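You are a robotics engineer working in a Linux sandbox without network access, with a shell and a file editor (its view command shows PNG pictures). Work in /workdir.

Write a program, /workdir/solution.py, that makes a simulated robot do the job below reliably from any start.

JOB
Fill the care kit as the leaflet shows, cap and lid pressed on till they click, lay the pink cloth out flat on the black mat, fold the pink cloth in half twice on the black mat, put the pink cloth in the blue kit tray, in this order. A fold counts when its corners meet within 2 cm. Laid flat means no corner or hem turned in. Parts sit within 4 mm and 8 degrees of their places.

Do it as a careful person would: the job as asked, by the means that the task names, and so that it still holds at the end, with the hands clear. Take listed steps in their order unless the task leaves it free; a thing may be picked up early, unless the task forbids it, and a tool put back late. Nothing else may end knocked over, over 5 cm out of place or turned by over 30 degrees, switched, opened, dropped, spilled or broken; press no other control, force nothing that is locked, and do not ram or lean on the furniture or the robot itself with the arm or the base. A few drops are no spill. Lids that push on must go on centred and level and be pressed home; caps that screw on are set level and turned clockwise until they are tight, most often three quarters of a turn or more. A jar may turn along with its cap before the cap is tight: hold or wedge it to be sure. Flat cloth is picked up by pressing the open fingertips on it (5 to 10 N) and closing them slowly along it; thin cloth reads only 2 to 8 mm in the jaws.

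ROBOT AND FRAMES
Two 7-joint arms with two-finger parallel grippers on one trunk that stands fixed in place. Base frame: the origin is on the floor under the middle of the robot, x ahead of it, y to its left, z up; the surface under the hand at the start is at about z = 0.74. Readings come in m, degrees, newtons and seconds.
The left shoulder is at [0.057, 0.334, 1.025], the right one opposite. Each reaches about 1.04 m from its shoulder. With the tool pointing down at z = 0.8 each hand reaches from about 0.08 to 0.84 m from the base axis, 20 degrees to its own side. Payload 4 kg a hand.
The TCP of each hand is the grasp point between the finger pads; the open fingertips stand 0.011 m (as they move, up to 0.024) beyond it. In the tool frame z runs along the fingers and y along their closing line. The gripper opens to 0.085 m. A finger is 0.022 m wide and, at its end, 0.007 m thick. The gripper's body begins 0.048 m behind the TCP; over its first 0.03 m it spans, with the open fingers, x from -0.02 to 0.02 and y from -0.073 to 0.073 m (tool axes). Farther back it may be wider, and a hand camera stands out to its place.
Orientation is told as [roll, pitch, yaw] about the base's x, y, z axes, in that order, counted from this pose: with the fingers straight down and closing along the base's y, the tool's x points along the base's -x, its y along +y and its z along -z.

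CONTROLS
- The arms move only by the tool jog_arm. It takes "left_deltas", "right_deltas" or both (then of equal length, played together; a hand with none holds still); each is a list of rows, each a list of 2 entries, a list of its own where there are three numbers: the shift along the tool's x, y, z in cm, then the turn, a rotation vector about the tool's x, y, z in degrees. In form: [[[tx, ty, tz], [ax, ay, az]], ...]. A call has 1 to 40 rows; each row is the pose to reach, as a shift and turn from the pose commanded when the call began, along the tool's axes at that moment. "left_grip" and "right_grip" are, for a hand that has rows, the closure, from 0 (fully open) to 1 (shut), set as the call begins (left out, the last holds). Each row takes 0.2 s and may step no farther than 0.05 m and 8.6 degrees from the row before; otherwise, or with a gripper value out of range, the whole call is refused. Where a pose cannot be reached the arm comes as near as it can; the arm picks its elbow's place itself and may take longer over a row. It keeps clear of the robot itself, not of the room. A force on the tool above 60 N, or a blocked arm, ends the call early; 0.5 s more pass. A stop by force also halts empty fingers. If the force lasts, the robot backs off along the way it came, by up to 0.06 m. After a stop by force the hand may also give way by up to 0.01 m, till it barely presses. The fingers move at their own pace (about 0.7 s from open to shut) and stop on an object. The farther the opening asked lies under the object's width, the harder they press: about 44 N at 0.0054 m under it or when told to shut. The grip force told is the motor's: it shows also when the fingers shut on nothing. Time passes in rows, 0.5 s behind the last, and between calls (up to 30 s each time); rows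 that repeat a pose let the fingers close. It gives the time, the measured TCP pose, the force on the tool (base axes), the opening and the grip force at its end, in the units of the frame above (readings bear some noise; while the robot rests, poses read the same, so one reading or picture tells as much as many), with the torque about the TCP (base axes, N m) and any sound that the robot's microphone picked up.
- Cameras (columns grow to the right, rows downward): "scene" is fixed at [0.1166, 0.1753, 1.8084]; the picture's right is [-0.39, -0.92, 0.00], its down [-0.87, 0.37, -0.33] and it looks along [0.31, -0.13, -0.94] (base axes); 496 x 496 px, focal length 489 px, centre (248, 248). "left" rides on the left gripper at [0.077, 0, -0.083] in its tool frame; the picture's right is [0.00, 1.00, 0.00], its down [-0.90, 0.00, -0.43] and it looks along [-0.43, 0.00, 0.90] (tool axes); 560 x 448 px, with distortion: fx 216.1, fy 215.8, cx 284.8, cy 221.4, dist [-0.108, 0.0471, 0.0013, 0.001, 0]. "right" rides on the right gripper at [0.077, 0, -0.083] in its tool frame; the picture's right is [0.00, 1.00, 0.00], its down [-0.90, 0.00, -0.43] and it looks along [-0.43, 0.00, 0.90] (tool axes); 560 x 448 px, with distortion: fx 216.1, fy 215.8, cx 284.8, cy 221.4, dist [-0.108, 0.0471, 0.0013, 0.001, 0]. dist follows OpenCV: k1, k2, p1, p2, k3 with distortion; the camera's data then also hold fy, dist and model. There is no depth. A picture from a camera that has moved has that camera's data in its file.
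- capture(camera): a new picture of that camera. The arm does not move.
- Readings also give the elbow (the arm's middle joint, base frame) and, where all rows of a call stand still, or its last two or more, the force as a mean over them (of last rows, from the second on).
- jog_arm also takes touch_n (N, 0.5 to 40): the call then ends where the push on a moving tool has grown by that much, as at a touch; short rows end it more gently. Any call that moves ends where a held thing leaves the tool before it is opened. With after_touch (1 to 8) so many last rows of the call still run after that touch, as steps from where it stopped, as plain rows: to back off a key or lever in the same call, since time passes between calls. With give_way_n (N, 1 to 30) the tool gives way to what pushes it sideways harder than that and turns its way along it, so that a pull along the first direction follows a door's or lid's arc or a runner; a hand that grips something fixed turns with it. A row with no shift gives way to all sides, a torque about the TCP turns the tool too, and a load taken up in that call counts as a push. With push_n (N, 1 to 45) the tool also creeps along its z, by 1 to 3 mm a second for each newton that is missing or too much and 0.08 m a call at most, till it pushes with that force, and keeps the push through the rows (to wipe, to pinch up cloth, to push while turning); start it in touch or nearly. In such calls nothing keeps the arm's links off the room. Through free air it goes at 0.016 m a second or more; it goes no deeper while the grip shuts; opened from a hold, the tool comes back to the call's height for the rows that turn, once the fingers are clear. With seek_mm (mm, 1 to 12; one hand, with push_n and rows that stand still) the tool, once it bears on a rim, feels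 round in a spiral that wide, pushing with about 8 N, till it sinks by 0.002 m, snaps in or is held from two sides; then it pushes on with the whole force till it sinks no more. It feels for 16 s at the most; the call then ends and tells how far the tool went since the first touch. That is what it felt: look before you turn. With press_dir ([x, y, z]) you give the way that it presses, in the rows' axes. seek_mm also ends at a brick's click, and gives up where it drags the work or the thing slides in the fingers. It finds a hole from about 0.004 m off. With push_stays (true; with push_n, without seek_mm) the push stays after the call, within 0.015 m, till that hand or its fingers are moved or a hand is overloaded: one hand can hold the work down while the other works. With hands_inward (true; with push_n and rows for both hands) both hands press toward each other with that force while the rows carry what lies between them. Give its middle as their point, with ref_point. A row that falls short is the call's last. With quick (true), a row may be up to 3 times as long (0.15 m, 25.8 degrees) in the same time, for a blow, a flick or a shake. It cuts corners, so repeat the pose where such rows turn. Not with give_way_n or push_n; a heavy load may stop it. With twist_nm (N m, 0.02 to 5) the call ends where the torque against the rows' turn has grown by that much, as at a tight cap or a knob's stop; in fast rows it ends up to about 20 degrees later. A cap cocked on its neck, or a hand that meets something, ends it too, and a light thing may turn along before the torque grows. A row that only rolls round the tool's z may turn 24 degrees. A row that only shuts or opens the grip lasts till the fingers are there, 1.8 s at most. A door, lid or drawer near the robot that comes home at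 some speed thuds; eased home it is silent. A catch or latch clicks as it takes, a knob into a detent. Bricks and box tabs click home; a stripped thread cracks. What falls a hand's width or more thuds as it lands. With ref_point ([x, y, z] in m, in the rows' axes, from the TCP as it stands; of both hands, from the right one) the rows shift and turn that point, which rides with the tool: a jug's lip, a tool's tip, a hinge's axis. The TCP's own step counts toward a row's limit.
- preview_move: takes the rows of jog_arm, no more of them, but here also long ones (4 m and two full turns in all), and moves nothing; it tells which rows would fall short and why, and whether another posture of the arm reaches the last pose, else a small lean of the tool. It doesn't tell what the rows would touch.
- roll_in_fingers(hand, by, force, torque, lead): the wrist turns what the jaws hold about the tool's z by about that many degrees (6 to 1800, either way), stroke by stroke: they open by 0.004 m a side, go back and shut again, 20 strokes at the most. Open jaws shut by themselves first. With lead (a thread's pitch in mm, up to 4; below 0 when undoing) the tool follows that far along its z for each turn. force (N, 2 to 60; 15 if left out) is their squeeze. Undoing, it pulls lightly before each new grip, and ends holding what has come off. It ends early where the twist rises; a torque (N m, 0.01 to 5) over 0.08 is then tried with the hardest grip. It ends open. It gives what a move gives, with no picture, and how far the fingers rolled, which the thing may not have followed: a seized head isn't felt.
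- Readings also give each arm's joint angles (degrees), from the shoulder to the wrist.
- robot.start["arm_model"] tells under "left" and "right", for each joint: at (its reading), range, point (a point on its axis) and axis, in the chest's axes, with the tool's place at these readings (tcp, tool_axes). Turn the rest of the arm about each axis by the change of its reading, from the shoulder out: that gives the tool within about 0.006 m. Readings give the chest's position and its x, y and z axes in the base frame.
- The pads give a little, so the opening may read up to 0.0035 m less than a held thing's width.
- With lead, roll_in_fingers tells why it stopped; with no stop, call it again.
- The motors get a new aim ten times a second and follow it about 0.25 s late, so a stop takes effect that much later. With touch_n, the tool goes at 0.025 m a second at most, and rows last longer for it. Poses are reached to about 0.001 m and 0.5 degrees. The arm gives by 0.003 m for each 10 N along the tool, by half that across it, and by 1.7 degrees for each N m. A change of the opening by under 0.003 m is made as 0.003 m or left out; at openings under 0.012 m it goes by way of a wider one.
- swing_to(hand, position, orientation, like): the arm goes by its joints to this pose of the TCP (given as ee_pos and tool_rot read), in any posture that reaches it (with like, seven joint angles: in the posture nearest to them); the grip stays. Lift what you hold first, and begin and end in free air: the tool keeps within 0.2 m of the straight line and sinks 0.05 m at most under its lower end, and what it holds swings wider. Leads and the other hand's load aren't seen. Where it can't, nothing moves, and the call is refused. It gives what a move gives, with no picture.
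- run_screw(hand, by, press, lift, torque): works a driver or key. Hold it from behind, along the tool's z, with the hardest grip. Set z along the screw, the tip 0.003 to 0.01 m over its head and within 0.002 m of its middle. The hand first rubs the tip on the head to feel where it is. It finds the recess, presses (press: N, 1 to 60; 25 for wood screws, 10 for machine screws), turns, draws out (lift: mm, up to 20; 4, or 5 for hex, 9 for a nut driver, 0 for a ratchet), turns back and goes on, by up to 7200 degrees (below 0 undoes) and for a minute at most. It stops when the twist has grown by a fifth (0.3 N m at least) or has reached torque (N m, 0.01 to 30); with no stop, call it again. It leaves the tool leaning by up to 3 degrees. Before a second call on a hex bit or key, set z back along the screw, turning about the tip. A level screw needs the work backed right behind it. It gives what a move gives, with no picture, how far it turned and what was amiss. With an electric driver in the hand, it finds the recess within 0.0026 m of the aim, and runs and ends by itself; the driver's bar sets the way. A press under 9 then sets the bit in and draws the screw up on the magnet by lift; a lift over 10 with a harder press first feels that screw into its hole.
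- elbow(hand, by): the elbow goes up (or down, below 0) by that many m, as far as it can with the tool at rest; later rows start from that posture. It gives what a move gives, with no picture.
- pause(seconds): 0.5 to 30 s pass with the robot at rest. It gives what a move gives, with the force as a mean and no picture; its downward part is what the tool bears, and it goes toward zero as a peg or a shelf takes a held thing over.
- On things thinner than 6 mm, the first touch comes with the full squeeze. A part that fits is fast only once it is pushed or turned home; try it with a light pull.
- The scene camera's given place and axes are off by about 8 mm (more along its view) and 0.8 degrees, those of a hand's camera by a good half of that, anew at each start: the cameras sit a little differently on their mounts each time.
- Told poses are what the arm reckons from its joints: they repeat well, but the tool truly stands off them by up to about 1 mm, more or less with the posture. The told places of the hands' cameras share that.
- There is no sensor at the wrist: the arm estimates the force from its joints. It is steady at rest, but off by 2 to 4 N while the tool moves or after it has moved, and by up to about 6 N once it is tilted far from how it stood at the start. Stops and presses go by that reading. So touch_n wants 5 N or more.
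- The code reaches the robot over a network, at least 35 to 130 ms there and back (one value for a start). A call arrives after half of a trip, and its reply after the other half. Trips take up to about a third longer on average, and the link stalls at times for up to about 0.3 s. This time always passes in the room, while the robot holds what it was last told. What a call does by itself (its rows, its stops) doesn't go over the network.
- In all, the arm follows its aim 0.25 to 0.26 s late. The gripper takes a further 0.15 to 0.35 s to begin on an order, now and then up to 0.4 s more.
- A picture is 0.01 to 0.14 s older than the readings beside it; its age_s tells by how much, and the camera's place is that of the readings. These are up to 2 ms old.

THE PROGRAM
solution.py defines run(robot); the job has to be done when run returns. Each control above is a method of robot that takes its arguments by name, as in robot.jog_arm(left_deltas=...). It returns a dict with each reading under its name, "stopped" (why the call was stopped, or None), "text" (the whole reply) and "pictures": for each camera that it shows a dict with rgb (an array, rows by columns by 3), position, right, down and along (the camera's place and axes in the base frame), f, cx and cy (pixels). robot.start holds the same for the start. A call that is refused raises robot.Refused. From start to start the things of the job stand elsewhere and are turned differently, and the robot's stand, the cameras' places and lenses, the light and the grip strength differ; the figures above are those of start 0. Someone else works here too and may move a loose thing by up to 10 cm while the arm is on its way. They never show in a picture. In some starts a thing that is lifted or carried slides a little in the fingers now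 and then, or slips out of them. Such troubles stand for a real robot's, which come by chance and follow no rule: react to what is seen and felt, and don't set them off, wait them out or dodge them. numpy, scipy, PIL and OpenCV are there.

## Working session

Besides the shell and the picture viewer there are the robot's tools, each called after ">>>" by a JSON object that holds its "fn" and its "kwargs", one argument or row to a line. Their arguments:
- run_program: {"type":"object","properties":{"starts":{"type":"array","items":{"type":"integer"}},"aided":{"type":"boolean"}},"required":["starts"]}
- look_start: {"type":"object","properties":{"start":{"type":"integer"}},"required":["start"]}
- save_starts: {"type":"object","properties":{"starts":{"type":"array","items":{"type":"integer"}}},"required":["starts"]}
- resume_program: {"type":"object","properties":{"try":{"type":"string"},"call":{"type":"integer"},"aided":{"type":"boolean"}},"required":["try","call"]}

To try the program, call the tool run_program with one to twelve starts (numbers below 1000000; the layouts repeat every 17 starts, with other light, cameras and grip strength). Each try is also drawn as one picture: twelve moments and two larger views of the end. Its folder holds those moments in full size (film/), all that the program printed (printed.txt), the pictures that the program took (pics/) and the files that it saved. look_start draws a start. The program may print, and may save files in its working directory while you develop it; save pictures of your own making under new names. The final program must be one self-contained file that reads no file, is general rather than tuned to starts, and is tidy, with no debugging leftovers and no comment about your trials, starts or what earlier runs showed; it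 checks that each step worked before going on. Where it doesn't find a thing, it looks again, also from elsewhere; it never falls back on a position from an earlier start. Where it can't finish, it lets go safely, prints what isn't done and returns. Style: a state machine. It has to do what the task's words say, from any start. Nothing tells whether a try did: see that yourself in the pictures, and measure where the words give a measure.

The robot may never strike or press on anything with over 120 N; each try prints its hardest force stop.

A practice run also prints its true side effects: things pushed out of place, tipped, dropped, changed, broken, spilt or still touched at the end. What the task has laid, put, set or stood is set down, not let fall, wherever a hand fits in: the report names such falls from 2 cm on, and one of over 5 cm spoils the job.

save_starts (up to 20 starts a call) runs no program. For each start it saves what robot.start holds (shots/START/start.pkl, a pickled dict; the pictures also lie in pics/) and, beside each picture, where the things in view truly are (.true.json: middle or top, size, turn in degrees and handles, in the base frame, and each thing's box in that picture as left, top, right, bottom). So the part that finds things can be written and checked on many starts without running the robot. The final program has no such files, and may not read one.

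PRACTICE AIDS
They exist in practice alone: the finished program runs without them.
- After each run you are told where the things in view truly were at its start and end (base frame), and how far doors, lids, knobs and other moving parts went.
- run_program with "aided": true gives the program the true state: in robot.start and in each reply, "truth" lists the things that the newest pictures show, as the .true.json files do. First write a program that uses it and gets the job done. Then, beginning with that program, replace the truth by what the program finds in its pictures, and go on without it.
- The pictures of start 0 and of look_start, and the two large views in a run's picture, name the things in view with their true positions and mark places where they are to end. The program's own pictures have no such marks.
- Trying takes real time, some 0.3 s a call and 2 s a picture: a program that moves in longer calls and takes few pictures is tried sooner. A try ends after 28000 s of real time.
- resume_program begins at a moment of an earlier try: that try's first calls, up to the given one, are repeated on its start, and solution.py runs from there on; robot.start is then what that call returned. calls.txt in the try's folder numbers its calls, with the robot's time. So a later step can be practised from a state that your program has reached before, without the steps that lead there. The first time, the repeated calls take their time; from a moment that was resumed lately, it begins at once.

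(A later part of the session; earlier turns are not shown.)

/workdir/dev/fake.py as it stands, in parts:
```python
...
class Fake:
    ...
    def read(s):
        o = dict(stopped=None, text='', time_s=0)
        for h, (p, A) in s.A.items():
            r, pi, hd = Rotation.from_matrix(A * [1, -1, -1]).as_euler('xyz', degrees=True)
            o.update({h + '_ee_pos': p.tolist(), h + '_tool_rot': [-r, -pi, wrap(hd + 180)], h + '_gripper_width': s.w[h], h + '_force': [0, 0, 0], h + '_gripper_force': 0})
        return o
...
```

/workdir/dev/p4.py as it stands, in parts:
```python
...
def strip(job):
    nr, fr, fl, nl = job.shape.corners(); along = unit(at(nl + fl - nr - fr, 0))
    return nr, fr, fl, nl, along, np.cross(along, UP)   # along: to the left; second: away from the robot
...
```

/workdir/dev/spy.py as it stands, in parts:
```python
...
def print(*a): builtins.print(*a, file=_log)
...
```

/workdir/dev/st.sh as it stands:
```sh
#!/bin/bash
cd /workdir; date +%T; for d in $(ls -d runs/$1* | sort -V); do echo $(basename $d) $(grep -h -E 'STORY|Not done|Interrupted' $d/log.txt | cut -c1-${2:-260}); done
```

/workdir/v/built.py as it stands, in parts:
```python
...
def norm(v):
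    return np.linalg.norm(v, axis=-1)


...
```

>>> {"fn": "run_program", "kwargs": {
  "starts": [35,36,37,39,40,42,44,45,47,49,50,51],
  "aided": true
}}

```text
start 35: the program ran to its end; ended at 312 s after 151 calls; force stops 0; side effects: none; picture: runs/083_start35/film.png
truly, at the start (base frame, m): blue mist bottle middle [0.64, -0.586, 0.784], turned -158.0 degrees; red dust blower middle [0.722, -0.47, 0.784], turned 14.0 degrees; silver polish tin middle [0.545, -0.452, 0.755], turned -79.0 degrees; brown dropper bottle middle [0.488, -0.604, 0.774], turned -97.0 degrees; green swab tube middle [0.77, -0.336, 0.773], turned 16.0 degrees; yellow port brush middle [0.413, -0.551, 0.77], turned 40.0 degrees; orange pump cap middle [0.761, -0.394, 0.754], turned -22.0 degrees; purple tin lid middle [0.464, -0.476, 0.745], turned 54.0 degrees; pink cloth middle [0.831, 0.167, 0.76], its own corners [[0.852, 0.05, 0.764], [0.859, 0.173, 0.743], [0.851, 0.292, 0.741], [0.747, 0.095, 0.741]], 32% lying open; black mat top [0.582, 0.08, 0.74], turned -90.0 degrees; kit case top [0.622, -0.26, 0.744], turned -90.0 degrees; pocketed middle frame middle [0.597, -0.675, 0.756], turned -90.0 degrees; blue kit tray middle [0.575, -0.26, 0.752], turned -90.0 degrees; wide parts rest middle [0.597, -0.725, 0.746], turned -90.0 degrees; copper backed screen middle [0.597, -0.775, 0.754], turned -90.0 degrees
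truly, at the end (base frame, m): blue mist bottle middle [0.64, -0.586, 0.784], turned -158.0 degrees; red dust blower middle [0.722, -0.47, 0.784], turned 14.0 degrees; silver polish tin middle [0.545, -0.452, 0.755], turned -79.0 degrees; brown dropper bottle middle [0.488, -0.604, 0.774], turned -97.0 degrees; green swab tube middle [0.77, -0.336, 0.773], turned 16.0 degrees; yellow port brush middle [0.413, -0.551, 0.77], turned 40.0 degrees; orange pump cap middle [0.761, -0.394, 0.754], turned -22.0 degrees; purple tin lid middle [0.464, -0.476, 0.745], turned 54.0 degrees; pink cloth middle [0.62, -0.264, 0.747], its own corners [[0.551, -0.197, 0.745], [0.543, -0.198, 0.747], [0.545, -0.198, 0.748], [0.554, -0.2, 0.745]], 26% lying open; black mat top [0.582, 0.08, 0.74], turned -90.0 degrees; kit case top [0.622, -0.26, 0.744], turned -90.0 degrees; blue kit tray middle [0.575, -0.26, 0.752], turned -90.0 degrees; care kit leaflet middle [0.917, -0.226, 0.873], turned -86.0 degrees

start 36: the program ran to its end; ended at 322 s after 158 calls; force stops 0; side effects: none; picture: runs/083_start36/film.png
truly, at the start (base frame, m): blue mist bottle middle [0.28, -0.267, 0.784], turned -163.0 degrees; red dust blower middle [0.71, -0.289, 0.784], turned 144.0 degrees; silver polish tin middle [0.548, -0.338, 0.755], turned -1.0 degrees; brown dropper bottle middle [0.396, -0.37, 0.774], turned 179.0 degrees; green swab tube middle [0.798, -0.334, 0.773], turned 42.0 degrees; yellow port brush middle [0.572, -0.26, 0.77], turned -81.0 degrees; orange pump cap middle [0.325, -0.25, 0.754], turned 180.0 degrees; purple tin lid middle [0.44, -0.256, 0.745], turned -171.0 degrees; pink cloth middle [0.828, 0.313, 0.758], its own corners [[0.852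, 0.198, 0.759], [0.85, 0.307, 0.741], [0.872, 0.452, 0.741], [0.739, 0.273, 0.741]], 33% lying open; black mat top [0.482, 0.23, 0.74], turned -90.0 degrees; kit case top [0.522, -0.11, 0.744], turned -90.0 degrees; blue kit tray middle [0.475, -0.11, 0.752], turned -90.0 degrees; pocketed middle frame middle [0.497, -0.525, 0.756], turned -90.0 degrees; care kit leaflet middle [0.796, -0.019, 0.873], turned -93.0 degrees; wide parts rest middle [0.497, -0.575, 0.746], turned -90.0 degrees
truly, at the end (base frame, m): blue mist bottle middle [0.28, -0.267, 0.784], turned -163.0 degrees; red dust blower middle [0.71, -0.289, 0.784], turned 144.0 degrees; silver polish tin middle [0.548, -0.338, 0.755], turned -1.0 degrees; brown dropper bottle middle [0.396, -0.37, 0.774], turned 179.0 degrees; green swab tube middle [0.798, -0.334, 0.773], turned 42.0 degrees; yellow port brush middle [0.572, -0.26, 0.77], turned -81.0 degrees; orange pump cap middle [0.325, -0.25, 0.754], turned 180.0 degrees; purple tin lid middle [0.44, -0.256, 0.745], turned -171.0 degrees; pink cloth middle [0.519, -0.11, 0.747], its own corners [[0.454, -0.04, 0.745], [0.444, -0.042, 0.745], [0.44, -0.044, 0.746], [0.456, -0.043, 0.745]], 26% lying open; black mat top [0.482, 0.23, 0.74], turned -90.0 degrees; kit case top [0.522, -0.11, 0.744], turned -90.0 degrees; blue kit tray middle [0.475, -0.11, 0.752], turned -90.0 degrees; pocketed middle frame middle [0.497, -0.525, 0.756], turned -90.0 degrees; wide parts rest middle [0.497, -0.575, 0.746], turned -90.0 degrees; care kit leaflet middle [0.796, -0.019, 0.873], turned -93.0 degrees; copper backed screen middle [0.497, -0.625, 0.754], turned -90.0 degrees

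start 37: the program ran to its end; ended at 341 s after 167 calls; force stops 0; side effects: none; picture: runs/083_start37/film.png
truly, at the start (base frame, m): blue mist bottle middle [0.835, -0.209, 0.784], turned 68.0 degrees; red dust blower middle [0.511, -0.242, 0.784], turned 96.0 degrees; silver polish tin middle [0.466, -0.376, 0.755], turned 104.0 degrees; brown dropper bottle middle [0.673, -0.3, 0.774], turned -28.0 degrees; green swab tube middle [0.73, -0.399, 0.773], turned 77.0 degrees; yellow port brush middle [0.748, -0.28, 0.77], turned -160.0 degrees; orange pump cap middle [0.724, -0.223, 0.754], turned -98.0 degrees; purple tin lid middle [0.425, -0.245, 0.745], turned 171.0 degrees; pink cloth middle [0.874, 0.356, 0.759], its own corners [[0.921, 0.249, 0.772], [0.9, 0.357, 0.741], [0.894, 0.495, 0.741], [0.794, 0.322, 0.741]], 32% lying open; black mat top [0.582, 0.28, 0.74], turned -90.0 degrees; kit case top [0.622, -0.06, 0.744], turned -90.0 degrees; blue kit tray middle [0.575, -0.06, 0.752], turned -90.0 degrees; pocketed middle frame middle [0.597, -0.475, 0.756], turned -90.0 degrees; wide parts rest middle [0.597, -0.525, 0.746], turned -90.0 degrees
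truly, at the end (base frame, m): blue mist bottle middle [0.835, -0.209, 0.784], turned 68.0 degrees; red dust blower middle [0.511, -0.242, 0.784], turned 96.0 degrees; silver polish tin middle [0.466, -0.376, 0.755], turned 104.0 degrees; brown dropper bottle middle [0.673, -0.3, 0.774], turned -28.0 degrees; green swab tube middle [0.73, -0.399, 0.773], turned 77.0 degrees; yellow port brush middle [0.748, -0.28, 0.77], turned -160.0 degrees; orange pump cap middle [0.724, -0.223, 0.754], turned -98.0 degrees; purple tin lid middle [0.425, -0.245, 0.745], turned 171.0 degrees; pink cloth middle [0.622, -0.057, 0.748], its own corners [[0.558, 0.021, 0.745], [0.555, 0.02, 0.746], [0.544, 0.003, 0.748], [0.557, 0.004, 0.744]], 28% lying open; black mat top [0.582, 0.28, 0.74], turned -90.0 degrees; kit case top [0.622, -0.06, 0.744], turned -90.0 degrees; blue kit tray middle [0.575, -0.06, 0.752], turned -90.0 degrees; pocketed middle frame middle [0.597, -0.475, 0.756], turned -90.0 degrees; wide parts rest middle [0.597, -0.525, 0.746], turned -90.0 degrees; copper backed screen middle [0.597, -0.575, 0.754], turned -90.0 degrees; care kit leaflet middle [0.931, 0.066, 0.873], turned -87.0 degrees

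start 39: the program ran to its end; ended at 281 s after 141 calls; force stops 0; side effects: none; picture: runs/083_start39/film.png
truly, at the start (base frame, m): blue mist bottle middle [0.727, -0.454, 0.784], turned -19.0 degrees; red dust blower middle [0.468, -0.354, 0.784], turned -44.0 degrees; silver polish tin middle [0.542, -0.328, 0.755], turned -11.0 degrees; brown dropper bottle middle [0.399, -0.375, 0.774], turned -124.0 degrees; green swab tube middle [0.391, -0.247, 0.773], turned 63.0 degrees; yellow port brush middle [0.618, -0.354, 0.77], turned 141.0 degrees; orange pump cap middle [0.694, -0.357, 0.754], turned 152.0 degrees; purple tin lid middle [0.505, -0.423, 0.745], turned -92.0 degrees; pink cloth middle [0.906, 0.298, 0.762], its own corners [[0.977, 0.191, 0.763], [0.917, 0.277, 0.741], [0.922, 0.397, 0.746], [0.844, 0.214, 0.741]], 29% lying open; black mat top [0.582, 0.18, 0.74], turned -90.0 degrees; kit case top [0.622, -0.16, 0.744], turned -90.0 degrees; blue kit tray middle [0.575, -0.16, 0.752], turned -90.0 degrees; pocketed middle frame middle [0.597, -0.575, 0.756], turned -90.0 degrees
truly, at the end (base frame, m): blue mist bottle middle [0.727, -0.454, 0.784], turned -19.0 degrees; red dust blower middle [0.468, -0.354, 0.784], turned -44.0 degrees; silver polish tin middle [0.542, -0.328, 0.755], turned -11.0 degrees; brown dropper bottle middle [0.399, -0.375, 0.774], turned -124.0 degrees; green swab tube middle [0.391, -0.247, 0.773], turned 63.0 degrees; yellow port brush middle [0.618, -0.354, 0.77], turned 141.0 degrees; orange pump cap middle [0.694, -0.357, 0.754], turned 152.0 degrees; purple tin lid middle [0.505, -0.423, 0.745], turned -92.0 degrees; pink cloth middle [0.625, -0.157, 0.748], its own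 corners [[0.572, -0.072, 0.745], [0.567, -0.074, 0.745], [0.549, -0.095, 0.745], [0.556, -0.095, 0.745]], 29% lying open; black mat top [0.582, 0.18, 0.74], turned -90.0 degrees; kit case top [0.622, -0.16, 0.744], turned -90.0 degrees; blue kit tray middle [0.575, -0.16, 0.752], turned -90.0 degrees; care kit leaflet middle [0.902, -0.095, 0.873], turned -93.0 degrees; pocketed middle frame middle [0.597, -0.575, 0.756], turned -90.0 degrees; wide parts rest middle [0.597, -0.625, 0.746], turned -90.0 degrees; copper backed screen middle [0.597, -0.675, 0.754], turned -90.0 degrees

start 40: the program ran to its end; ended at 290 s after 139 calls; force stops 0; side effects: none; picture: runs/083_start40/film.png
truly, at the start (base frame, m): blue mist bottle middle [0.586, -0.287, 0.784], turned 28.0 degrees; red dust blower middle [0.652, -0.44, 0.784], turned -96.0 degrees; silver polish tin middle [0.735, -0.428, 0.755], turned 74.0 degrees; brown dropper bottle middle [0.643, -0.256, 0.774], turned -45.0 degrees; green swab tube middle [0.421, -0.387, 0.773], turned 37.0 degrees; yellow port brush middle [0.515, -0.356, 0.77], turned 163.0 degrees; orange pump cap middle [0.465, -0.431, 0.754], turned -83.0 degrees; purple tin lid middle [0.457, -0.255, 0.745], turned 7.0 degrees; pink cloth middle [0.96, 0.333, 0.761], its own corners [[1.028, 0.234, 0.753], [0.98, 0.332, 0.74], [0.984, 0.478, 0.742], [0.868, 0.281, 0.741]], 32% lying open; black mat top [0.582, 0.23, 0.74], turned -90.0 degrees; kit case top [0.622, -0.11, 0.744], turned -90.0 degrees; blue kit tray middle [0.575, -0.11, 0.752], turned -90.0 degrees; pocketed middle frame middle [0.597, -0.525, 0.756], turned -90.0 degrees; wide parts rest middle [0.597, -0.575, 0.746], turned -90.0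 degrees
truly, at the end (base frame, m): blue mist bottle middle [0.586, -0.287, 0.784], turned 28.0 degrees; red dust blower middle [0.652, -0.44, 0.784], turned -96.0 degrees; silver polish tin middle [0.735, -0.428, 0.755], turned 74.0 degrees; brown dropper bottle middle [0.643, -0.256, 0.774], turned -45.0 degrees; green swab tube middle [0.421, -0.387, 0.773], turned 37.0 degrees; yellow port brush middle [0.515, -0.356, 0.77], turned 163.0 degrees; orange pump cap middle [0.465, -0.431, 0.754], turned -83.0 degrees; purple tin lid middle [0.457, -0.255, 0.745], turned 7.0 degrees; pink cloth middle [0.621, -0.117, 0.749], its own corners [[0.554, -0.05, 0.745], [0.546, -0.05, 0.746], [0.544, -0.052, 0.747], [0.562, -0.05, 0.745]], 25% lying open; black mat top [0.582, 0.23, 0.74], turned -90.0 degrees; kit case top [0.622, -0.11, 0.744], turned -90.0 degrees; blue kit tray middle [0.575, -0.11, 0.752], turned -90.0 degrees; pocketed middle frame middle [0.597, -0.525, 0.756], turned -90.0 degrees; care kit leaflet middle [0.884, -0.18, 0.873], turned -93.0 degrees; wide parts rest middle [0.597, -0.575, 0.746], turned -90.0 degrees; copper backed screen middle [0.597, -0.625, 0.754], turned -90.0 degrees

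start 42: the program ran to its end; ended at 346 s after 165 calls; force stops 0; side effects: none; picture: runs/083_start42/film.png
truly, at the start (base frame, m): blue mist bottle middle [0.402, -0.414, 0.784], turned -170.0 degrees; red dust blower middle [0.828, -0.475, 0.784], turned -179.0 degrees; silver polish tin middle [0.51, -0.429, 0.755], turned 70.0 degrees; brown dropper bottle middle [0.594, -0.489, 0.774], turned 94.0 degrees; green swab tube middle [0.481, -0.512, 0.773], turned 101.0 degrees; yellow port brush middle [0.425, -0.539, 0.77], turned 131.0 degrees; orange pump cap middle [0.721, -0.572, 0.754], turned -76.0 degrees; purple tin lid middle [0.676, -0.473, 0.745], turned -156.0 degrees; pink cloth middle [0.903, 0.204, 0.759], its own corners [[0.99, 0.128, 0.76], [0.929, 0.21, 0.743], [0.917, 0.307, 0.762], [0.836, 0.125, 0.741]], 28% lying open; black mat top [0.582, 0.08, 0.74], turned -90.0 degrees; kit case top [0.622, -0.26, 0.744], turned -90.0 degrees; pocketed middle frame middle [0.597, -0.675, 0.756], turned -90.0 degrees; blue kit tray middle [0.575, -0.26, 0.752], turned -90.0 degrees; wide parts rest middle [0.597, -0.725, 0.746], turned -90.0 degrees; copper backed screen middle [0.597, -0.775, 0.754], turned -90.0 degrees
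truly, at the end (base frame, m): blue mist bottle middle [0.402, -0.414, 0.784], turned -170.0 degrees; red dust blower middle [0.828, -0.475, 0.784], turned -179.0 degrees; silver polish tin middle [0.51, -0.429, 0.755], turned 70.0 degrees; brown dropper bottle middle [0.594, -0.489, 0.774], turned 94.0 degrees; green swab tube middle [0.481, -0.512, 0.773], turned 101.0 degrees; yellow port brush middle [0.425, -0.539, 0.77], turned 131.0 degrees; orange pump cap middle [0.721, -0.572, 0.754], turned -76.0 degrees; purple tin lid middle [0.676, -0.473, 0.745], turned -156.0 degrees; pink cloth middle [0.622, -0.258, 0.747], its own corners [[0.553, -0.181, 0.745], [0.558, -0.18, 0.746], [0.551, -0.196, 0.748], [0.553, -0.198, 0.745]], 28% lying open; black mat top [0.582, 0.08, 0.74], turned -90.0 degrees; kit case top [0.622, -0.26, 0.744], turned -90.0 degrees; blue kit tray middle [0.575, -0.26, 0.752], turned -90.0 degrees; care kit leaflet middle [0.93, -0.197, 0.873], turned -84.0 degrees

start 44: the program ran to its end; ended at 372 s after 184 calls; force stops 0; side effects: none; picture: runs/083_start44/film.png
truly, at the start (base frame, m): blue mist bottle middle [0.547, -0.444, 0.784], turned 53.0 degrees; red dust blower middle [0.597, -0.54, 0.784], turned 103.0 degrees; silver polish tin middle [0.37, -0.381, 0.755], turned 77.0 degrees; brown dropper bottle middle [0.44, -0.344, 0.774], turned -90.0 degrees; green swab tube middle [0.519, -0.361, 0.773], turned 179.0 degrees; yellow port brush middle [0.394, -0.519, 0.77], turned -75.0 degrees; orange pump cap middle [0.426, -0.392, 0.754], turned 166.0 degrees; purple tin lid middle [0.459, -0.462, 0.745], turned 105.0 degrees; pink cloth middle [0.722, 0.238, 0.76], its own corners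 [[0.793, 0.149, 0.759], [0.749, 0.243, 0.742], [0.746, 0.331, 0.741], [0.647, 0.175, 0.741]], 27% lying open; black mat top [0.482, 0.13, 0.74], turned -90.0 degrees; kit case top [0.522, -0.21, 0.744], turned -90.0 degrees; pocketed middle frame middle [0.497, -0.625, 0.756], turned -90.0 degrees; blue kit tray middle [0.475, -0.21, 0.752], turned -90.0 degrees; wide parts rest middle [0.497, -0.675, 0.746], turned -90.0 degrees; copper backed screen middle [0.497, -0.725, 0.754], turned -90.0 degrees; care kit leaflet middle [0.782, -0.197, 0.873], turned -85.0 degrees
truly, at the end (base frame, m): blue mist bottle middle [0.547, -0.444, 0.784], turned 53.0 degrees; red dust blower middle [0.597, -0.54, 0.784], turned 103.0 degrees; silver polish tin middle [0.37, -0.381, 0.755], turned 77.0 degrees; brown dropper bottle middle [0.44, -0.344, 0.774], turned -90.0 degrees; green swab tube middle [0.519, -0.361, 0.773], turned 179.0 degrees; yellow port brush middle [0.394, -0.519, 0.77], turned -75.0 degrees; orange pump cap middle [0.426, -0.392, 0.754], turned 166.0 degrees; purple tin lid middle [0.459, -0.462, 0.745], turned 105.0 degrees; pink cloth middle [0.473, 0.048, 0.745], its own corners [[0.413, 0.113, 0.742], [0.379, 0.109, 0.741], [0.4, 0.115, 0.742], [0.422, 0.112, 0.741]], 29% lying open; black mat top [0.482, 0.13, 0.74], turned -90.0 degrees; kit case top [0.522, -0.21, 0.744], turned -90.0 degrees; blue kit tray middle [0.475, -0.21, 0.752], turned -90.0 degrees; pocketed middle frame middle [0.497, -0.625, 0.756], turned -90.0 degrees; wide parts rest middle [0.497, -0.675, 0.746], turned -90.0 degrees

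start 45: the program ran to its end; ended at 266 s after 123 calls; force stops 0; side effects: none; picture: runs/083_start45/film.png
truly, at the start (base frame, m): blue mist bottle middle [0.368, -0.262, 0.784], turned -133.0 degrees; red dust blower middle [0.824, -0.315, 0.784], turned 137.0 degrees; silver polish tin middle [0.478, -0.392, 0.755], turned -115.0 degrees; brown dropper bottle middle [0.466, -0.25, 0.774], turned -156.0 degrees; green swab tube middle [0.539, -0.226, 0.773], turned 137.0 degrees; yellow port brush middle [0.374, -0.356, 0.77], turned 154.0 degrees; orange pump cap middle [0.637, -0.395, 0.754], turned 55.0 degrees; purple tin lid middle [0.616, -0.252, 0.745], turned -87.0 degrees; pink cloth middle [0.857, 0.332, 0.757], its own corners [[0.945, 0.227, 0.744], [0.908, 0.349, 0.743], [0.922, 0.438, 0.741], [0.73, 0.319, 0.741]], 37% lying open; black mat top [0.532, 0.28, 0.74], turned -90.0 degrees; kit case top [0.572, -0.06, 0.744], turned -90.0 degrees; blue kit tray middle [0.525, -0.06, 0.752], turned -90.0 degrees
truly, at the end (base frame, m): blue mist bottle middle [0.368, -0.262, 0.784], turned -133.0 degrees; red dust blower middle [0.824, -0.315, 0.784], turned 137.0 degrees; silver polish tin middle [0.478, -0.392, 0.755], turned -115.0 degrees; brown dropper bottle middle [0.466, -0.25, 0.774], turned -156.0 degrees; green swab tube middle [0.539, -0.226, 0.773], turned 137.0 degrees; yellow port brush middle [0.374, -0.356, 0.77], turned 154.0 degrees; orange pump cap middle [0.637, -0.395, 0.754], turned 55.0 degrees; purple tin lid middle [0.616, -0.252, 0.745], turned -87.0 degrees; pink cloth middle [0.547, 0.355, 0.741], its own corners [[0.718, 0.232, 0.741], [0.666, 0.523, 0.746], [0.378, 0.479, 0.741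], [0.424, 0.189, 0.741]], 99% lying open; black mat top [0.532, 0.28, 0.74], turned -90.0 degrees; kit case top [0.572, -0.06, 0.744], turned -90.0 degrees; care kit leaflet middle [0.862, 0.058, 0.873], turned -82.0 degrees; pocketed middle frame middle [0.547, -0.475, 0.756], turned -90.0 degrees; wide parts rest middle [0.547, -0.525, 0.746], turned -90.0 degrees; copper backed screen middle [0.547, -0.575, 0.754], turned -90.0 degrees; blue kit tray middle [0.525, -0.06, 0.752], turned -90.0 degrees

start 47: the program ran to its end; ended at 311 s after 149 calls; force stops 0; side effects: none; picture: runs/083_start47/film.png
truly, at the start (base frame, m): blue mist bottle middle [0.414, -0.303, 0.784], turned -168.0 degrees; red dust blower middle [0.722, -0.327, 0.784], turned 10.0 degrees; silver polish tin middle [0.465, -0.237, 0.755], turned -38.0 degrees; brown dropper bottle middle [0.58, -0.281, 0.774], turned -66.0 degrees; green swab tube middle [0.382, -0.113, 0.773], turned -156.0 degrees; yellow port brush middle [0.647, -0.263, 0.77], turned -47.0 degrees; orange pump cap middle [0.575, -0.377, 0.754], turned -152.0 degrees; purple tin lid middle [0.489, -0.345, 0.745], turned 131.0 degrees; pink cloth middle [0.9, 0.337, 0.762], its own corners [[0.965, 0.258, 0.758], [0.909, 0.336, 0.74], [0.902, 0.441, 0.758], [0.836, 0.232, 0.741]], 30% lying open; black mat top [0.582, 0.28, 0.74], turned -90.0 degrees; kit case top [0.622, -0.06, 0.744], turned -90.0 degrees; blue kit tray middle [0.575, -0.06, 0.752], turned -90.0 degrees; care kit leaflet middle [0.873, -0.004, 0.873], turned -79.0 degrees; pocketed middle frame middle [0.597, -0.475, 0.756], turned -90.0 degrees
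truly, at the end (base frame, m): blue mist bottle middle [0.414, -0.303, 0.784], turned -168.0 degrees; red dust blower middle [0.722, -0.327, 0.784], turned 10.0 degrees; silver polish tin middle [0.465, -0.237, 0.755], turned -38.0 degrees; brown dropper bottle middle [0.58, -0.281, 0.774], turned -66.0 degrees; green swab tube middle [0.382, -0.113, 0.773], turned -156.0 degrees; yellow port brush middle [0.647, -0.263, 0.77], turned -47.0 degrees; orange pump cap middle [0.575, -0.377, 0.754], turned -152.0 degrees; purple tin lid middle [0.489, -0.345, 0.745], turned 131.0 degrees; pink cloth middle [0.624, -0.053, 0.748], its own corners [[0.568, 0.028, 0.745], [0.561, 0.026, 0.745], [0.538, -0.002, 0.745], [0.557, 0.006, 0.745]], 29% lying open; black mat top [0.582, 0.28, 0.74], turned -90.0 degrees; kit case top [0.622, -0.06, 0.744], turned -90.0 degrees; blue kit tray middle [0.575, -0.06, 0.752], turned -90.0 degrees; care kit leaflet middle [0.873, -0.004, 0.873], turned -79.0 degrees; pocketed middle frame middle [0.597, -0.475, 0.756], turned -90.0 degrees; wide parts rest middle [0.597, -0.525, 0.746], turned -90.0 degrees; copper backed screen middle [0.597, -0.575, 0.754], turned -90.0 degrees

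start 49: the program ran to its end; ended at 301 s after 149 calls; force stops 0; side effects: none; picture: runs/083_start49/film.png
truly, at the start (base frame, m): blue mist bottle middle [0.567, -0.511, 0.784], turned 21.0 degrees; red dust blower middle [0.749, -0.408, 0.784], turned 55.0 degrees; silver polish tin middle [0.517, -0.391, 0.755], turned 47.0 degrees; brown dropper bottle middle [0.45, -0.441, 0.774], turned 30.0 degrees; green swab tube middle [0.416, -0.379, 0.773], turned -53.0 degrees; yellow port brush middle [0.63, -0.511, 0.77], turned -146.0 degrees; orange pump cap middle [0.615, -0.423, 0.754], turned 147.0 degrees; purple tin lid middle [0.449, -0.508, 0.745], turned -88.0 degrees; pink cloth middle [0.945, 0.246, 0.761], its own corners [[0.934, 0.134, 0.747], [0.957, 0.247, 0.74], [0.996, 0.334, 0.749], [0.838, 0.192, 0.741]], 31% lying open; black mat top [0.582, 0.13, 0.74], turned -90.0 degrees; kit case top [0.622, -0.21, 0.744], turned -90.0 degrees; blue kit tray middle [0.575, -0.21, 0.752], turned -90.0 degrees
truly, at the end (base frame, m): blue mist bottle middle [0.567, -0.511, 0.784], turned 21.0 degrees; red dust blower middle [0.749, -0.408, 0.784], turned 55.0 degrees; silver polish tin middle [0.517, -0.391, 0.755], turned 47.0 degrees; brown dropper bottle middle [0.45, -0.441, 0.774], turned 30.0 degrees; green swab tube middle [0.416, -0.379, 0.773], turned -53.0 degrees; yellow port brush middle [0.63, -0.511, 0.77], turned -146.0 degrees; orange pump cap middle [0.615, -0.423, 0.754], turned 147.0 degrees; purple tin lid middle [0.449, -0.508, 0.745], turned -88.0 degrees; pink cloth middle [0.581, 0.062, 0.743], its own corners [[0.514, 0.13, 0.741], [0.505, 0.13, 0.742], [0.504, 0.126, 0.743], [0.516,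 0.126, 0.741]], 27% lying open; black mat top [0.582, 0.13, 0.74], turned -90.0 degrees; kit case top [0.622, -0.21, 0.744], turned -90.0 degrees; blue kit tray middle [0.575, -0.21, 0.752], turned -90.0 degrees; care kit leaflet middle [0.917, -0.15, 0.873], turned -91.0 degrees; pocketed middle frame middle [0.597, -0.625, 0.756], turned -90.0 degrees

start 50: the program ran to its end; ended at 280 s after 137 calls; force stops 0; side effects: none; picture: runs/083_start50/film.png
truly, at the start (base frame, m): blue mist bottle middle [0.271, -0.573, 0.784], turned 11.0 degrees; red dust blower middle [0.515, -0.448, 0.784], turned 177.0 degrees; silver polish tin middle [0.275, -0.458, 0.755], turned -63.0 degrees; brown dropper bottle middle [0.399, -0.407, 0.774], turned 155.0 degrees; green swab tube middle [0.582, -0.399, 0.773], turned -68.0 degrees; yellow port brush middle [0.44, -0.506, 0.77], turned -65.0 degrees; orange pump cap middle [0.391, -0.458, 0.754], turned -70.0 degrees; purple tin lid middle [0.361, -0.528, 0.745], turned 7.0 degrees; pink cloth middle [0.716, 0.099, 0.761], its own corners [[0.788, 0.025, 0.748], [0.738, 0.111, 0.743], [0.696, 0.21, 0.741], [0.672, 0.021, 0.742]], 29% lying open; black mat top [0.432, 0.08, 0.74], turned -90.0 degrees; kit case top [0.472, -0.26, 0.744], turned -90.0 degrees; pocketed middle frame middle [0.447, -0.675, 0.756], turned -90.0 degrees; wide parts rest middle [0.447, -0.725, 0.746], turned -90.0 degrees; copper backed screen middle [0.447, -0.775, 0.754], turned -90.0 degrees; blue kit tray middle [0.425, -0.26, 0.752], turned -90.0 degrees; large camera module middle [0.531, -0.861, 0.756], turned -90.0 degrees
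truly, at the end (base frame, m): blue mist bottle middle [0.271, -0.573, 0.784], turned 11.0 degrees; red dust blower middle [0.515, -0.448, 0.784], turned 177.0 degrees; silver polish tin middle [0.275, -0.458, 0.755], turned -63.0 degrees; brown dropper bottle middle [0.399, -0.407, 0.774], turned 155.0 degrees; green swab tube middle [0.582, -0.399, 0.773], turned -68.0 degrees; yellow port brush middle [0.44, -0.506, 0.77], turned -65.0 degrees; orange pump cap middle [0.391, -0.458, 0.754], turned -70.0 degrees; purple tin lid middle [0.361, -0.528, 0.745], turned 7.0 degrees; pink cloth middle [0.468, -0.259, 0.748], its own corners [[0.403, -0.187, 0.745], [0.395, -0.188, 0.745], [0.394, -0.197, 0.746], [0.399, -0.197, 0.745]], 26% lying open; black mat top [0.432, 0.08, 0.74], turned -90.0 degrees; kit case top [0.472, -0.26, 0.744], turned -90.0 degrees; blue kit tray middle [0.424, -0.26, 0.752], turned -90.0 degrees; care kit leaflet middle [0.731, -0.249, 0.873], turned -84.0 degrees; pocketed middle frame middle [0.447, -0.675, 0.756], turned -90.0 degrees

start 51: the program ran to its end; ended at 457 s after 238 calls; force stops 0; side effects: none; picture: runs/083_start51/film.png
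truly, at the start (base frame, m): blue mist bottle middle [0.601, -0.232, 0.784], turned 94.0 degrees; red dust blower middle [0.495, -0.209, 0.784], turned -121.0 degrees; silver polish tin middle [0.441, -0.307, 0.755], turned -40.0 degrees; brown dropper bottle middle [0.392, -0.384, 0.774], turned 151.0 degrees; green swab tube middle [0.347, -0.295, 0.773], turned 128.0 degrees; yellow port brush middle [0.363, -0.202, 0.77], turned -70.0 degrees; orange pump cap middle [0.425, -0.206, 0.754], turned 145.0 degrees; purple tin lid middle [0.556, -0.295, 0.745], turned -92.0 degrees; pink cloth middle [0.764, 0.414, 0.763], its own corners [[0.812, 0.325, 0.758], [0.776, 0.429, 0.74], [0.773, 0.482, 0.758], [0.72, 0.356, 0.741]], 22% lying open; black mat top [0.482, 0.28, 0.74], turned -90.0 degrees; kit case top [0.522, -0.06, 0.744], turned -90.0 degrees; care kit leaflet middle [0.767, 0.065, 0.873], turned -81.0 degrees; blue kit tray middle [0.475, -0.06, 0.752], turned -90.0 degrees; pocketed middle frame middle [0.497, -0.475, 0.756], turned -90.0 degrees; wide parts rest middle [0.497, -0.525, 0.746], turned -90.0 degrees
truly, at the end (base frame, m): blue mist bottle middle [0.601, -0.232, 0.784], turned 94.0 degrees; red dust blower middle [0.495, -0.209, 0.784], turned -121.0 degrees; silver polish tin middle [0.441, -0.307, 0.755], turned -40.0 degrees; brown dropper bottle middle [0.392, -0.384, 0.774], turned 151.0 degrees; green swab tube middle [0.347, -0.295, 0.773], turned 128.0 degrees; yellow port brush middle [0.363, -0.202, 0.77], turned -70.0 degrees; orange pump cap middle [0.425, -0.206, 0.754], turned 145.0 degrees; purple tin lid middle [0.556, -0.295, 0.745], turned -92.0 degrees; pink cloth middle [0.469, 0.207, 0.745], its own corners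 [[0.403, 0.277, 0.741], [0.398, 0.281, 0.741], [0.37, 0.234, 0.741], [0.389, 0.244, 0.741]], 29% lying open; black mat top [0.482, 0.28, 0.74], turned -90.0 degrees; kit case top [0.522, -0.06, 0.744], turned -90.0 degrees; pocketed middle frame middle [0.497, -0.475, 0.756], turned -90.0 degrees; wide parts rest middle [0.497, -0.525, 0.746], turned -90.0 degrees; copper backed screen middle [0.497, -0.575, 0.754], turned -90.0 degrees; black loudspeaker middle [0.455, -0.661, 0.756], turned -90.0 degrees; small parts rest middle [0.497, -0.683, 0.746], turned -90.0 degrees
```

```bash
cd /workdir && dev/st.sh 083 400; python3 dev/xs.py 083 6 0.55 "(130,120,430,400)" shut taut 2>&1 | tail -2; cat dev/xs.py
```

```text
09:03:21
083_start35 STORY 29 D 76 S 89 S 88 S 95 S 96 S 97 P2.5/2.5 J2.5/2.5 49 T-B[-2,0][0,-6] V2 h-0.2 h0.3 P2.0/3.1 R3.1 J2.0/3.1 25 all13 [-8,1][3,-5][-4,0] F3.9 T2.5 25 all11 [-8,-1][3,-3][-6,-1]
083_start36 STORY 32 D 76 S 91 S 95 S 95 S 96 S 95 I 96 P2.2/2.2 J2.2/2.2 49 T-B[-2,0][2,1] V1 h-0.3 h-2.7 h0.1 P1.9/4.4 R3.3 J1.9/3.7 26 all19 [-11,-2][3,-7][-16,-9] F5.6 T2.2 25 all16 [-10,-2][2,-3][-14,-4]
083_start37 STORY 30 D 61 S 72 S 92 S 93 S 93 I 98 S 98 S 95 I 99 P2.4/2.4 J2.4/2.4 50 T-B[-1,3][7,15] V0 h-0.9 h-1.7 h-0.0 P4.8/3.3 R2.9 J2.0/2.9 26 all36 [-2,1][18,-28][-11,-7] F1.5 T1.5 24 all23 [-3,-1][-1,-17][-14,-18]
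083_start39 STORY 29 D 67 S 76 S 97 C 98 C 96 P2.6/1.9 J2.6/1.9 49 T-B[0,4][-2,4] V1 h0.8 h-0.8 P1.9/2.9 R2.9 J1.9/2.9 26 all29 [-5,-1][-14,-25][-21,-20] F1.9 T1.9 26 all33 [-5,-2][-16,-23][-23,-23]
083_start40 STORY 32 D 77 S 96 S 96 S 97 P2.0/2.0 J2.0/2.0 48 T-B[-3,-3][14,-6] V0 h0.3 h-0.3 P1.5/3.2 R4.4 J2.0/4.4 25 all19 [-11,3][8,-1][-9,2] F4.4 T2.7 24 all18 [-8,0][8,0][-10,-2]
083_start42 STORY 26 D 71 S 95 S 96 S 97 I 98 S 98 S 98 I 98 P2.0/2.4 J2.0/2.4 49 T-B[-2,-4][9,9] V2 h-2.0 h0.4 P2.0/3.1 R2.7 J2.0/2.7 25 all21 [5,4][3,-17][2,-4] F2.0 T2.0 25 all19 [5,1][0,-17][-2,-15]
083_start44 STORY 25 D 77 S S 94 S 94 S 93 I 97 C 97 P1.9/2.3 J1.9/2.3 49 T-B[-2,-4][13,-4] V0 h-0.7 h-0.1 P5.3/3.4 R2.3 42 T-B[1,0][8,-2] REJECTED h-3.8 h-1.3 h-0.0 P11.8/3.4 R4.9 J2.7/5.3 27 all43 [-34,-4][9,-1][-13,2] REJECTED
083_start45 Not done: CAP STORY 34 D 75 S S 87 S 90 S 90 C 90 S 91 S 92 S 95 S S 95 I
083_start47 STORY 30 D 65 S 85 S 87 S 98 C 98 S 97 P1.9/1.9 J1.9/1.9 49 T-B[-2,4][-4,2] V1 h-0.6 h-3.7 h0.4 P1.9/3.7 R2.8 J1.9/2.8 26 all30 [-9,-4][-9,-24][-23,-19] F1.5 T1.5 26 all42 [-7,-2][-11,-22][-30,-30]
083_start49 STORY 32 D 79 S 92 S 94 S 98 C 96 P2.2/2.2 J2.2/2.2 50 T-B[-1,4][-2,3] V2 h-1.8 h-6.0 h-4.1 h-0.6 P1.5/3.0 R3.7 J1.9/4.1 26 all13 [-9,1][2,-4][-11,-2] F0.0 T0.0
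083_start50 STORY 28 D 51 D 66 S 97 C 98 P2.0/2.0 J2.0/2.0 49 T-B[-1,-4][0,0] V0 h-0.5 h-2.3 h-0.3 P2.0/3.6 R3.2 J2.0/3.2 24 all15 [-9,1][-5,-13][-8,-2] F4.8 T2.0 25 all13 [-8,-1][-4,-10][-9,-10]
083_start51 STORY 23 D 38 D 56 D 70 S 82 S 86 S 92 S 93 S S 97 S 98 P1.9/1.9 J1.9/1.9 50 T-B[-3,-2][2,3] V1 h-1.1 h-1.1 P1.5/3.1 R2.5 45 T-B[-12,-10][-9,20] h-5.1 h-1.6 h0.3 P1.5/2.8 R2.5 45 T-B[-16,-16][-5,11] REJECTED h-6.9 h-1.0 P1.9/3.1 R2.8 J1.9/2.8 28 all55 [-5,4][-14,-33][-33,-43] REJECTED
"""xs.py RUN cols scale [crop] [pattern]: montage of the x_*.png pictures"""
import sys, glob, os, cv2, numpy as np
runs, cols, sc = sys.argv[1].split(','), int(sys.argv[2]), float(sys.argv[3])
crop = eval(sys.argv[4]) if len(sys.argv) > 4 else None
pats = sys.argv[5].split(',') if len(sys.argv) > 5 else ['']
L = []
for r in runs:
  for d in sorted(glob.glob(f'/workdir/runs/{r}*'), key=lambda d: int(d.split('start')[-1])):
    for f in sorted(f for p in pats for f in glob.glob(f'{d}/x_*{p}*.png')):
        im = cv2.imread(f)
        if crop: im = im[crop[1]:crop[3], crop[0]:crop[2]]
        im = cv2.resize(im, None, fx=sc, fy=sc, interpolation=cv2.INTER_AREA if sc < 1 else cv2.INTER_CUBIC)
        cv2.putText(im, d.split('/')[-1].replace('_start', 's') + ' ' + os.path.basename(f)[2:-4], (4, 14), 0, 0.5, (0, 255, 255), 1, cv2.LINE_AA); L.append(im)
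while len(L) % cols: L.append(np.zeros_like(L[0]))
cv2.imwrite('/workdir/v/m.png', np.vstack([np.hstack(L[i:i + cols]) for i in range(0, len(L), cols)]))
```

```bash
cd /workdir && python3 - <<'E'
import glob,re,cv2,numpy as np
L=[]
for s in (37,40,42,44,35,39):
    d=f'runs/083_start{s}'; t=open(d+'/log.txt').read()
    fs=sorted(glob.glob(d+'/dbg_*.png'),key=lambda f:int(re.findall(r'\d+',f)[-1]))
    n=int(re.findall(r'#(\d+)',t.split('STATE fold_once')[0])[-1])
    k=max(i for i,f in enumerate(fs) if int(re.findall(r'\d+',f)[-1])<=n)
    col=[cv2.resize(cv2.imread(f)[60:500,60:500],(300,300),interpolation=cv2.INTER_AREA) for f in fs[k:k+3]]
    cv2.putText(col[0],f's{s}',(4,14),0,.5,(0,255,255),1); L.append(np.vstack(col))
cv2.imwrite('v/m.png',np.hstack(L))
E
```

```text
(no output)
```

View /workdir/v/m.png

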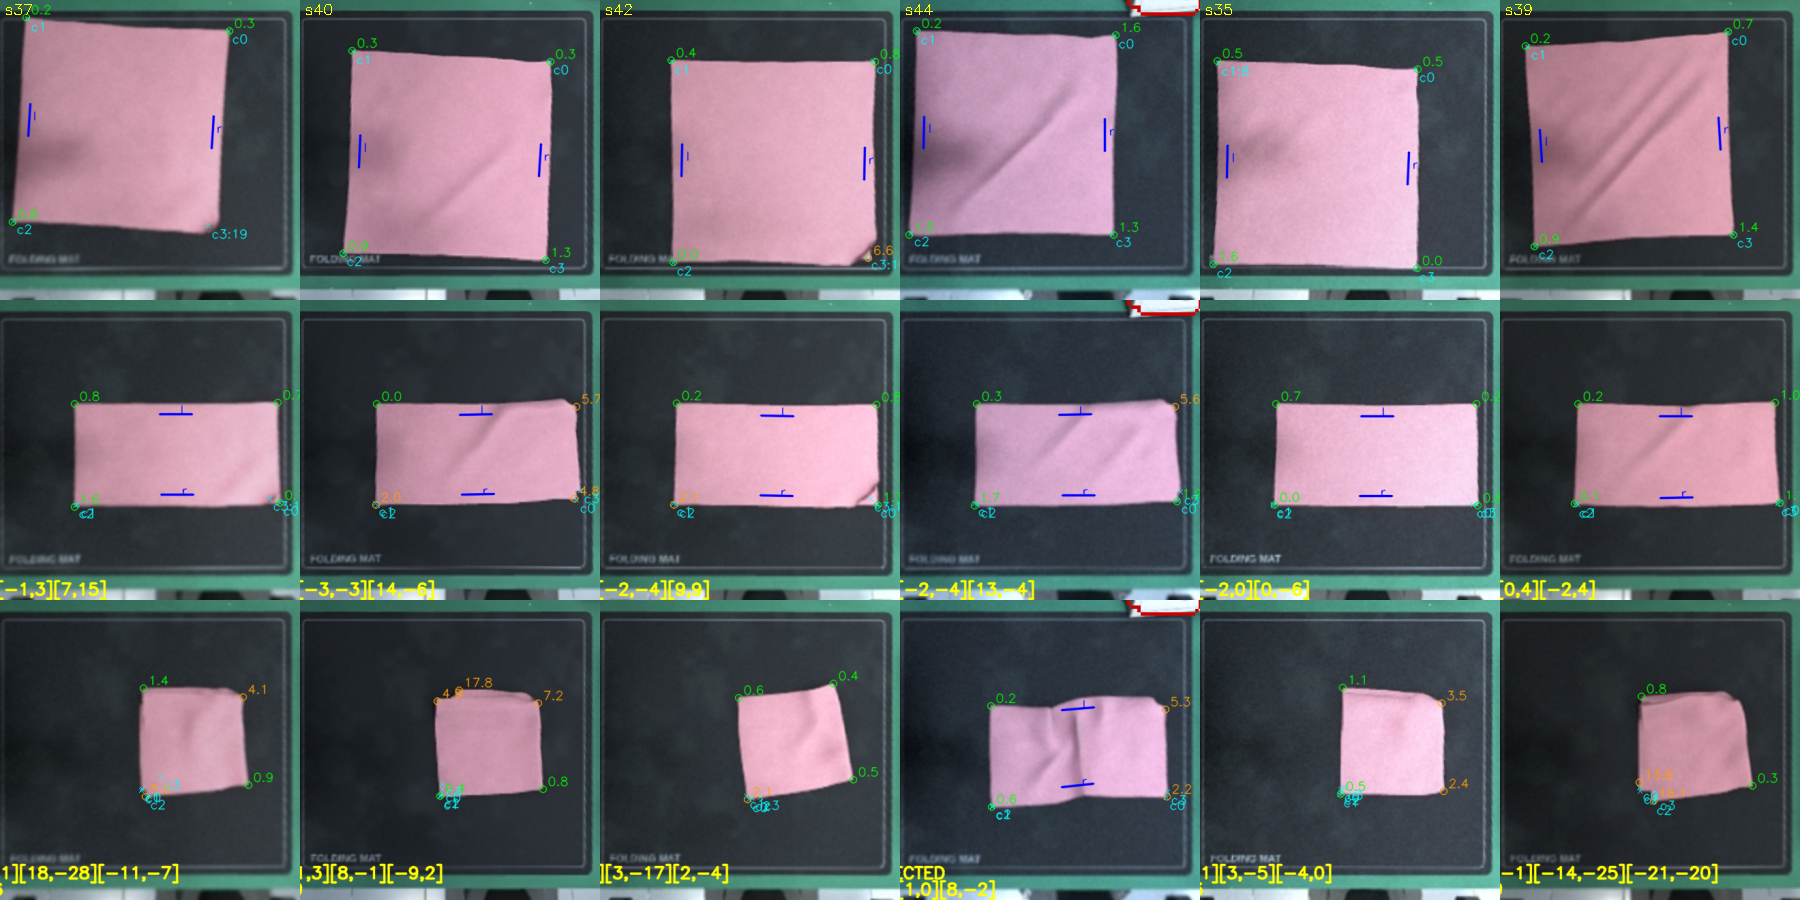

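```bash
cd /workdir && cat > dev/lg.py <<'E'
import sys,glob,re,numpy as np
def corners(l): return np.array(eval(l.split('cloth',1)[1].split('\n')[0].rsplit(']',1)[0]+']'))
def dirs(runs): return [d for r in runs.split(',') for d in sorted(glob.glob(f'/workdir/runs/{r}*'),key=lambda d:int(re.findall(r'\d+',d)[-1]))]
def name(d): return d.split('/')[-1].replace('_start','s').ljust(7)
def calls(t):
    """(state, call line, corners, notes after)"""
    out=[]; state=''; call=''
    for l in t.split('\n'):
        if l.startswith('STATE'): state=l.split()[1]
        elif l.startswith('  #'): call=l
        elif l.strip().startswith('cloth [['): out.append([state,call,corners(l),''])
        elif out: out[-1][3]+=l
    return out
def pos(call,h):
    m=re.search(h+r' (\[[^]]*\]) (\[[^]]*\])',call); return m and np.array(eval(m.group(1)))
def mat(t):
    rows=[eval(l.split('align',1)[1]) for l in t.split('\n') if l.strip().startswith('align')]
    return np.r_[[r for r in rows if r[2]][-1][0],740]
E
python3 - <<'E'
exec(open('/workdir/dev/lg.py').read())
print('fold 1: edge length, hand offset from the true middle (along the edge, + far) | corner z | T-B')
for d in dirs('081,082,083'):
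    t=open(d+'/log.txt').read(); c=calls(t); M=mat(t)
    k=[i for i,x in enumerate(c) if x[0]=='fold_once' and pos(x[1],'l') is not None and pos(x[1],'r') is not None]
    if not k: continue
    C=c[k[0]][2]; o=np.argsort(-C[:,1]); s=''
    for h,ks in zip('lr',(o[:2],o[2:])):
        a,b=sorted(ks,key=lambda i:C[i,0]); e=(C[b]-C[a])[:2]; L=np.linalg.norm(e); p=(pos(c[k[1]][1],h)-M)[:2]
        s+=' %s len%d off%5.1f z%2d,%2d|'%(h,L,(p-(C[a]+C[b])[:2]/2)@e/L,C[a,2],C[b,2])
    print(name(d),s,'diag',*[int(np.linalg.norm(C[i]-C[i+2])) for i in (0,1)],re.findall(r'T-B\S*',t)[0])
E
```

```text
fold 1: edge length, hand offset from the true middle (along the edge, + far) | corner z | T-B
081s18   l len294 off  4.5 z 1, 8| r len291 off  0.5 z 1, 4| diag 417 412 T-B[-3,1][0,-2]
081s21   l len298 off  1.2 z 1, 3| r len292 off -0.8 z 1, 1| diag 417 416 T-B[-1,1][2,2]
081s23   l len298 off  2.2 z 1, 5| r len297 off  1.1 z 1, 1| diag 420 420 T-B[-2,0][3,2]
081s24   l len295 off  3.0 z 1, 5| r len297 off  2.3 z 1, 1| diag 409 421 T-B[-2,-1][-1,-6]
081s25   l len297 off  2.4 z 1, 4| r len293 off -3.9 z18, 1| diag 421 412 T-B[-2,0][6,7]
081s27   l len292 off  2.1 z 1, 4| r len297 off  0.0 z 1, 1| diag 419 412 T-B[-1,6][-3,3]
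081s28   l len296 off  0.3 z 1, 6| r len297 off  0.4 z 1, 1| diag 416 421 T-B[-3,0][-1,-3]
081s29   l len295 off  3.0 z 1, 7| r len297 off  0.4 z 1, 1| diag 416 419 T-B[-1,0][-2,0]
081s33   l len297 off  3.7 z 1, 6| r len297 off -1.9 z 5, 1| diag 420 420 T-B[-2,-1][0,0]
082s34   l len295 off  3.2 z 1, 6| r len295 off -0.1 z15, 1| diag 417 417 T-B[-4,-3][2,1]
082s35   l len292 off  1.6 z 1, 9| r len292 off -1.2 z 1, 7| diag 420 407 T-B[-3,1][0,0]
082s36   l len295 off  2.0 z 1, 5| r len295 off -0.7 z 1, 2| diag 418 420 T-B[-1,1][3,1]
082s37   l len291 off  1.2 z 1, 4| r len292 off -0.9 z14, 5| diag 422 400 T-B[-2,5][1,11]
082s39   l len292 off  2.2 z 1, 5| r len294 off -0.6 z 1, 1| diag 416 416 T-B[-2,-3][2,-1]
082s40   l len297 off  1.7 z 1, 6| r len297 off  0.1 z 1, 1| diag 418 419 T-B[-1,3][0,0]
082s42   l len298 off  5.1 z 1, 6| r len288 off -5.3 z10, 2| diag 420 405 T-B[-2,1][8,12]
082s44   l len292 off -0.5 z 1, 5| r len297 off  0.4 z 1, 1| diag 419 409 T-B[-1,2][1,2]
082s45   l len295 off  1.5 z 1, 5| r len295 off  1.9 z 1, 3| diag 420 413 T-B[-1,2][-2,0]
082s47   l len296 off  2.7 z 1, 7| r len297 off  0.1 z 1, 1| diag 421 415 T-B[-1,5][-2,3]
082s49   l len294 off  0.4 z 1, 4| r len296 off  0.9 z 1, 1| diag 422 408 T-B[-1,6][-3,4]
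083s35   l len296 off  4.5 z 1, 8| r len293 off  1.1 z 1, 1| diag 413 418 T-B[-2,0][0,-6]
083s36   l len289 off  1.2 z 1, 4| r len293 off -1.5 z 1, 1| diag 416 411 T-B[-2,0][2,1]
083s37   l len297 off  0.7 z 1, 5| r len287 off -6.1 z19, 1| diag 421 403 T-B[-1,3][7,15]
083s39   l len293 off  1.3 z 1, 3| r len297 off  1.2 z 1, 1| diag 422 409 T-B[0,4][-2,4]
083s40   l len296 off  3.1 z 1, 5| r len291 off  1.3 z 1, 1| diag 413 416 T-B[-3,-3][14,-6]
083s42   l len295 off  3.3 z 1, 5| r len287 off -7.5 z10, 2| diag 416 405 T-B[-2,-4][9,9]
083s44   l len296 off  1.1 z 1, 4| r len291 off  0.0 z 1, 1| diag 417 412 T-B[-2,-4][13,-4]
083s47   l len296 off  2.5 z 1, 7| r len292 off  1.1 z 1, 1| diag 415 411 T-B[-2,4][-4,2]
083s49   l len289 off  0.9 z 1, 4| r len294 off  1.1 z 1, 1| diag 421 408 T-B[-1,4][-2,3]
083s50   l len294 off  0.1 z 1, 7| r len297 off -1.5 z 3, 1| diag 415 421 T-B[-1,-4][0,0]
083s51   l len294 off  1.0 z 1, 6| r len292 off -0.8 z16,10| diag 416 410 T-B[-3,-2][2,3]
```

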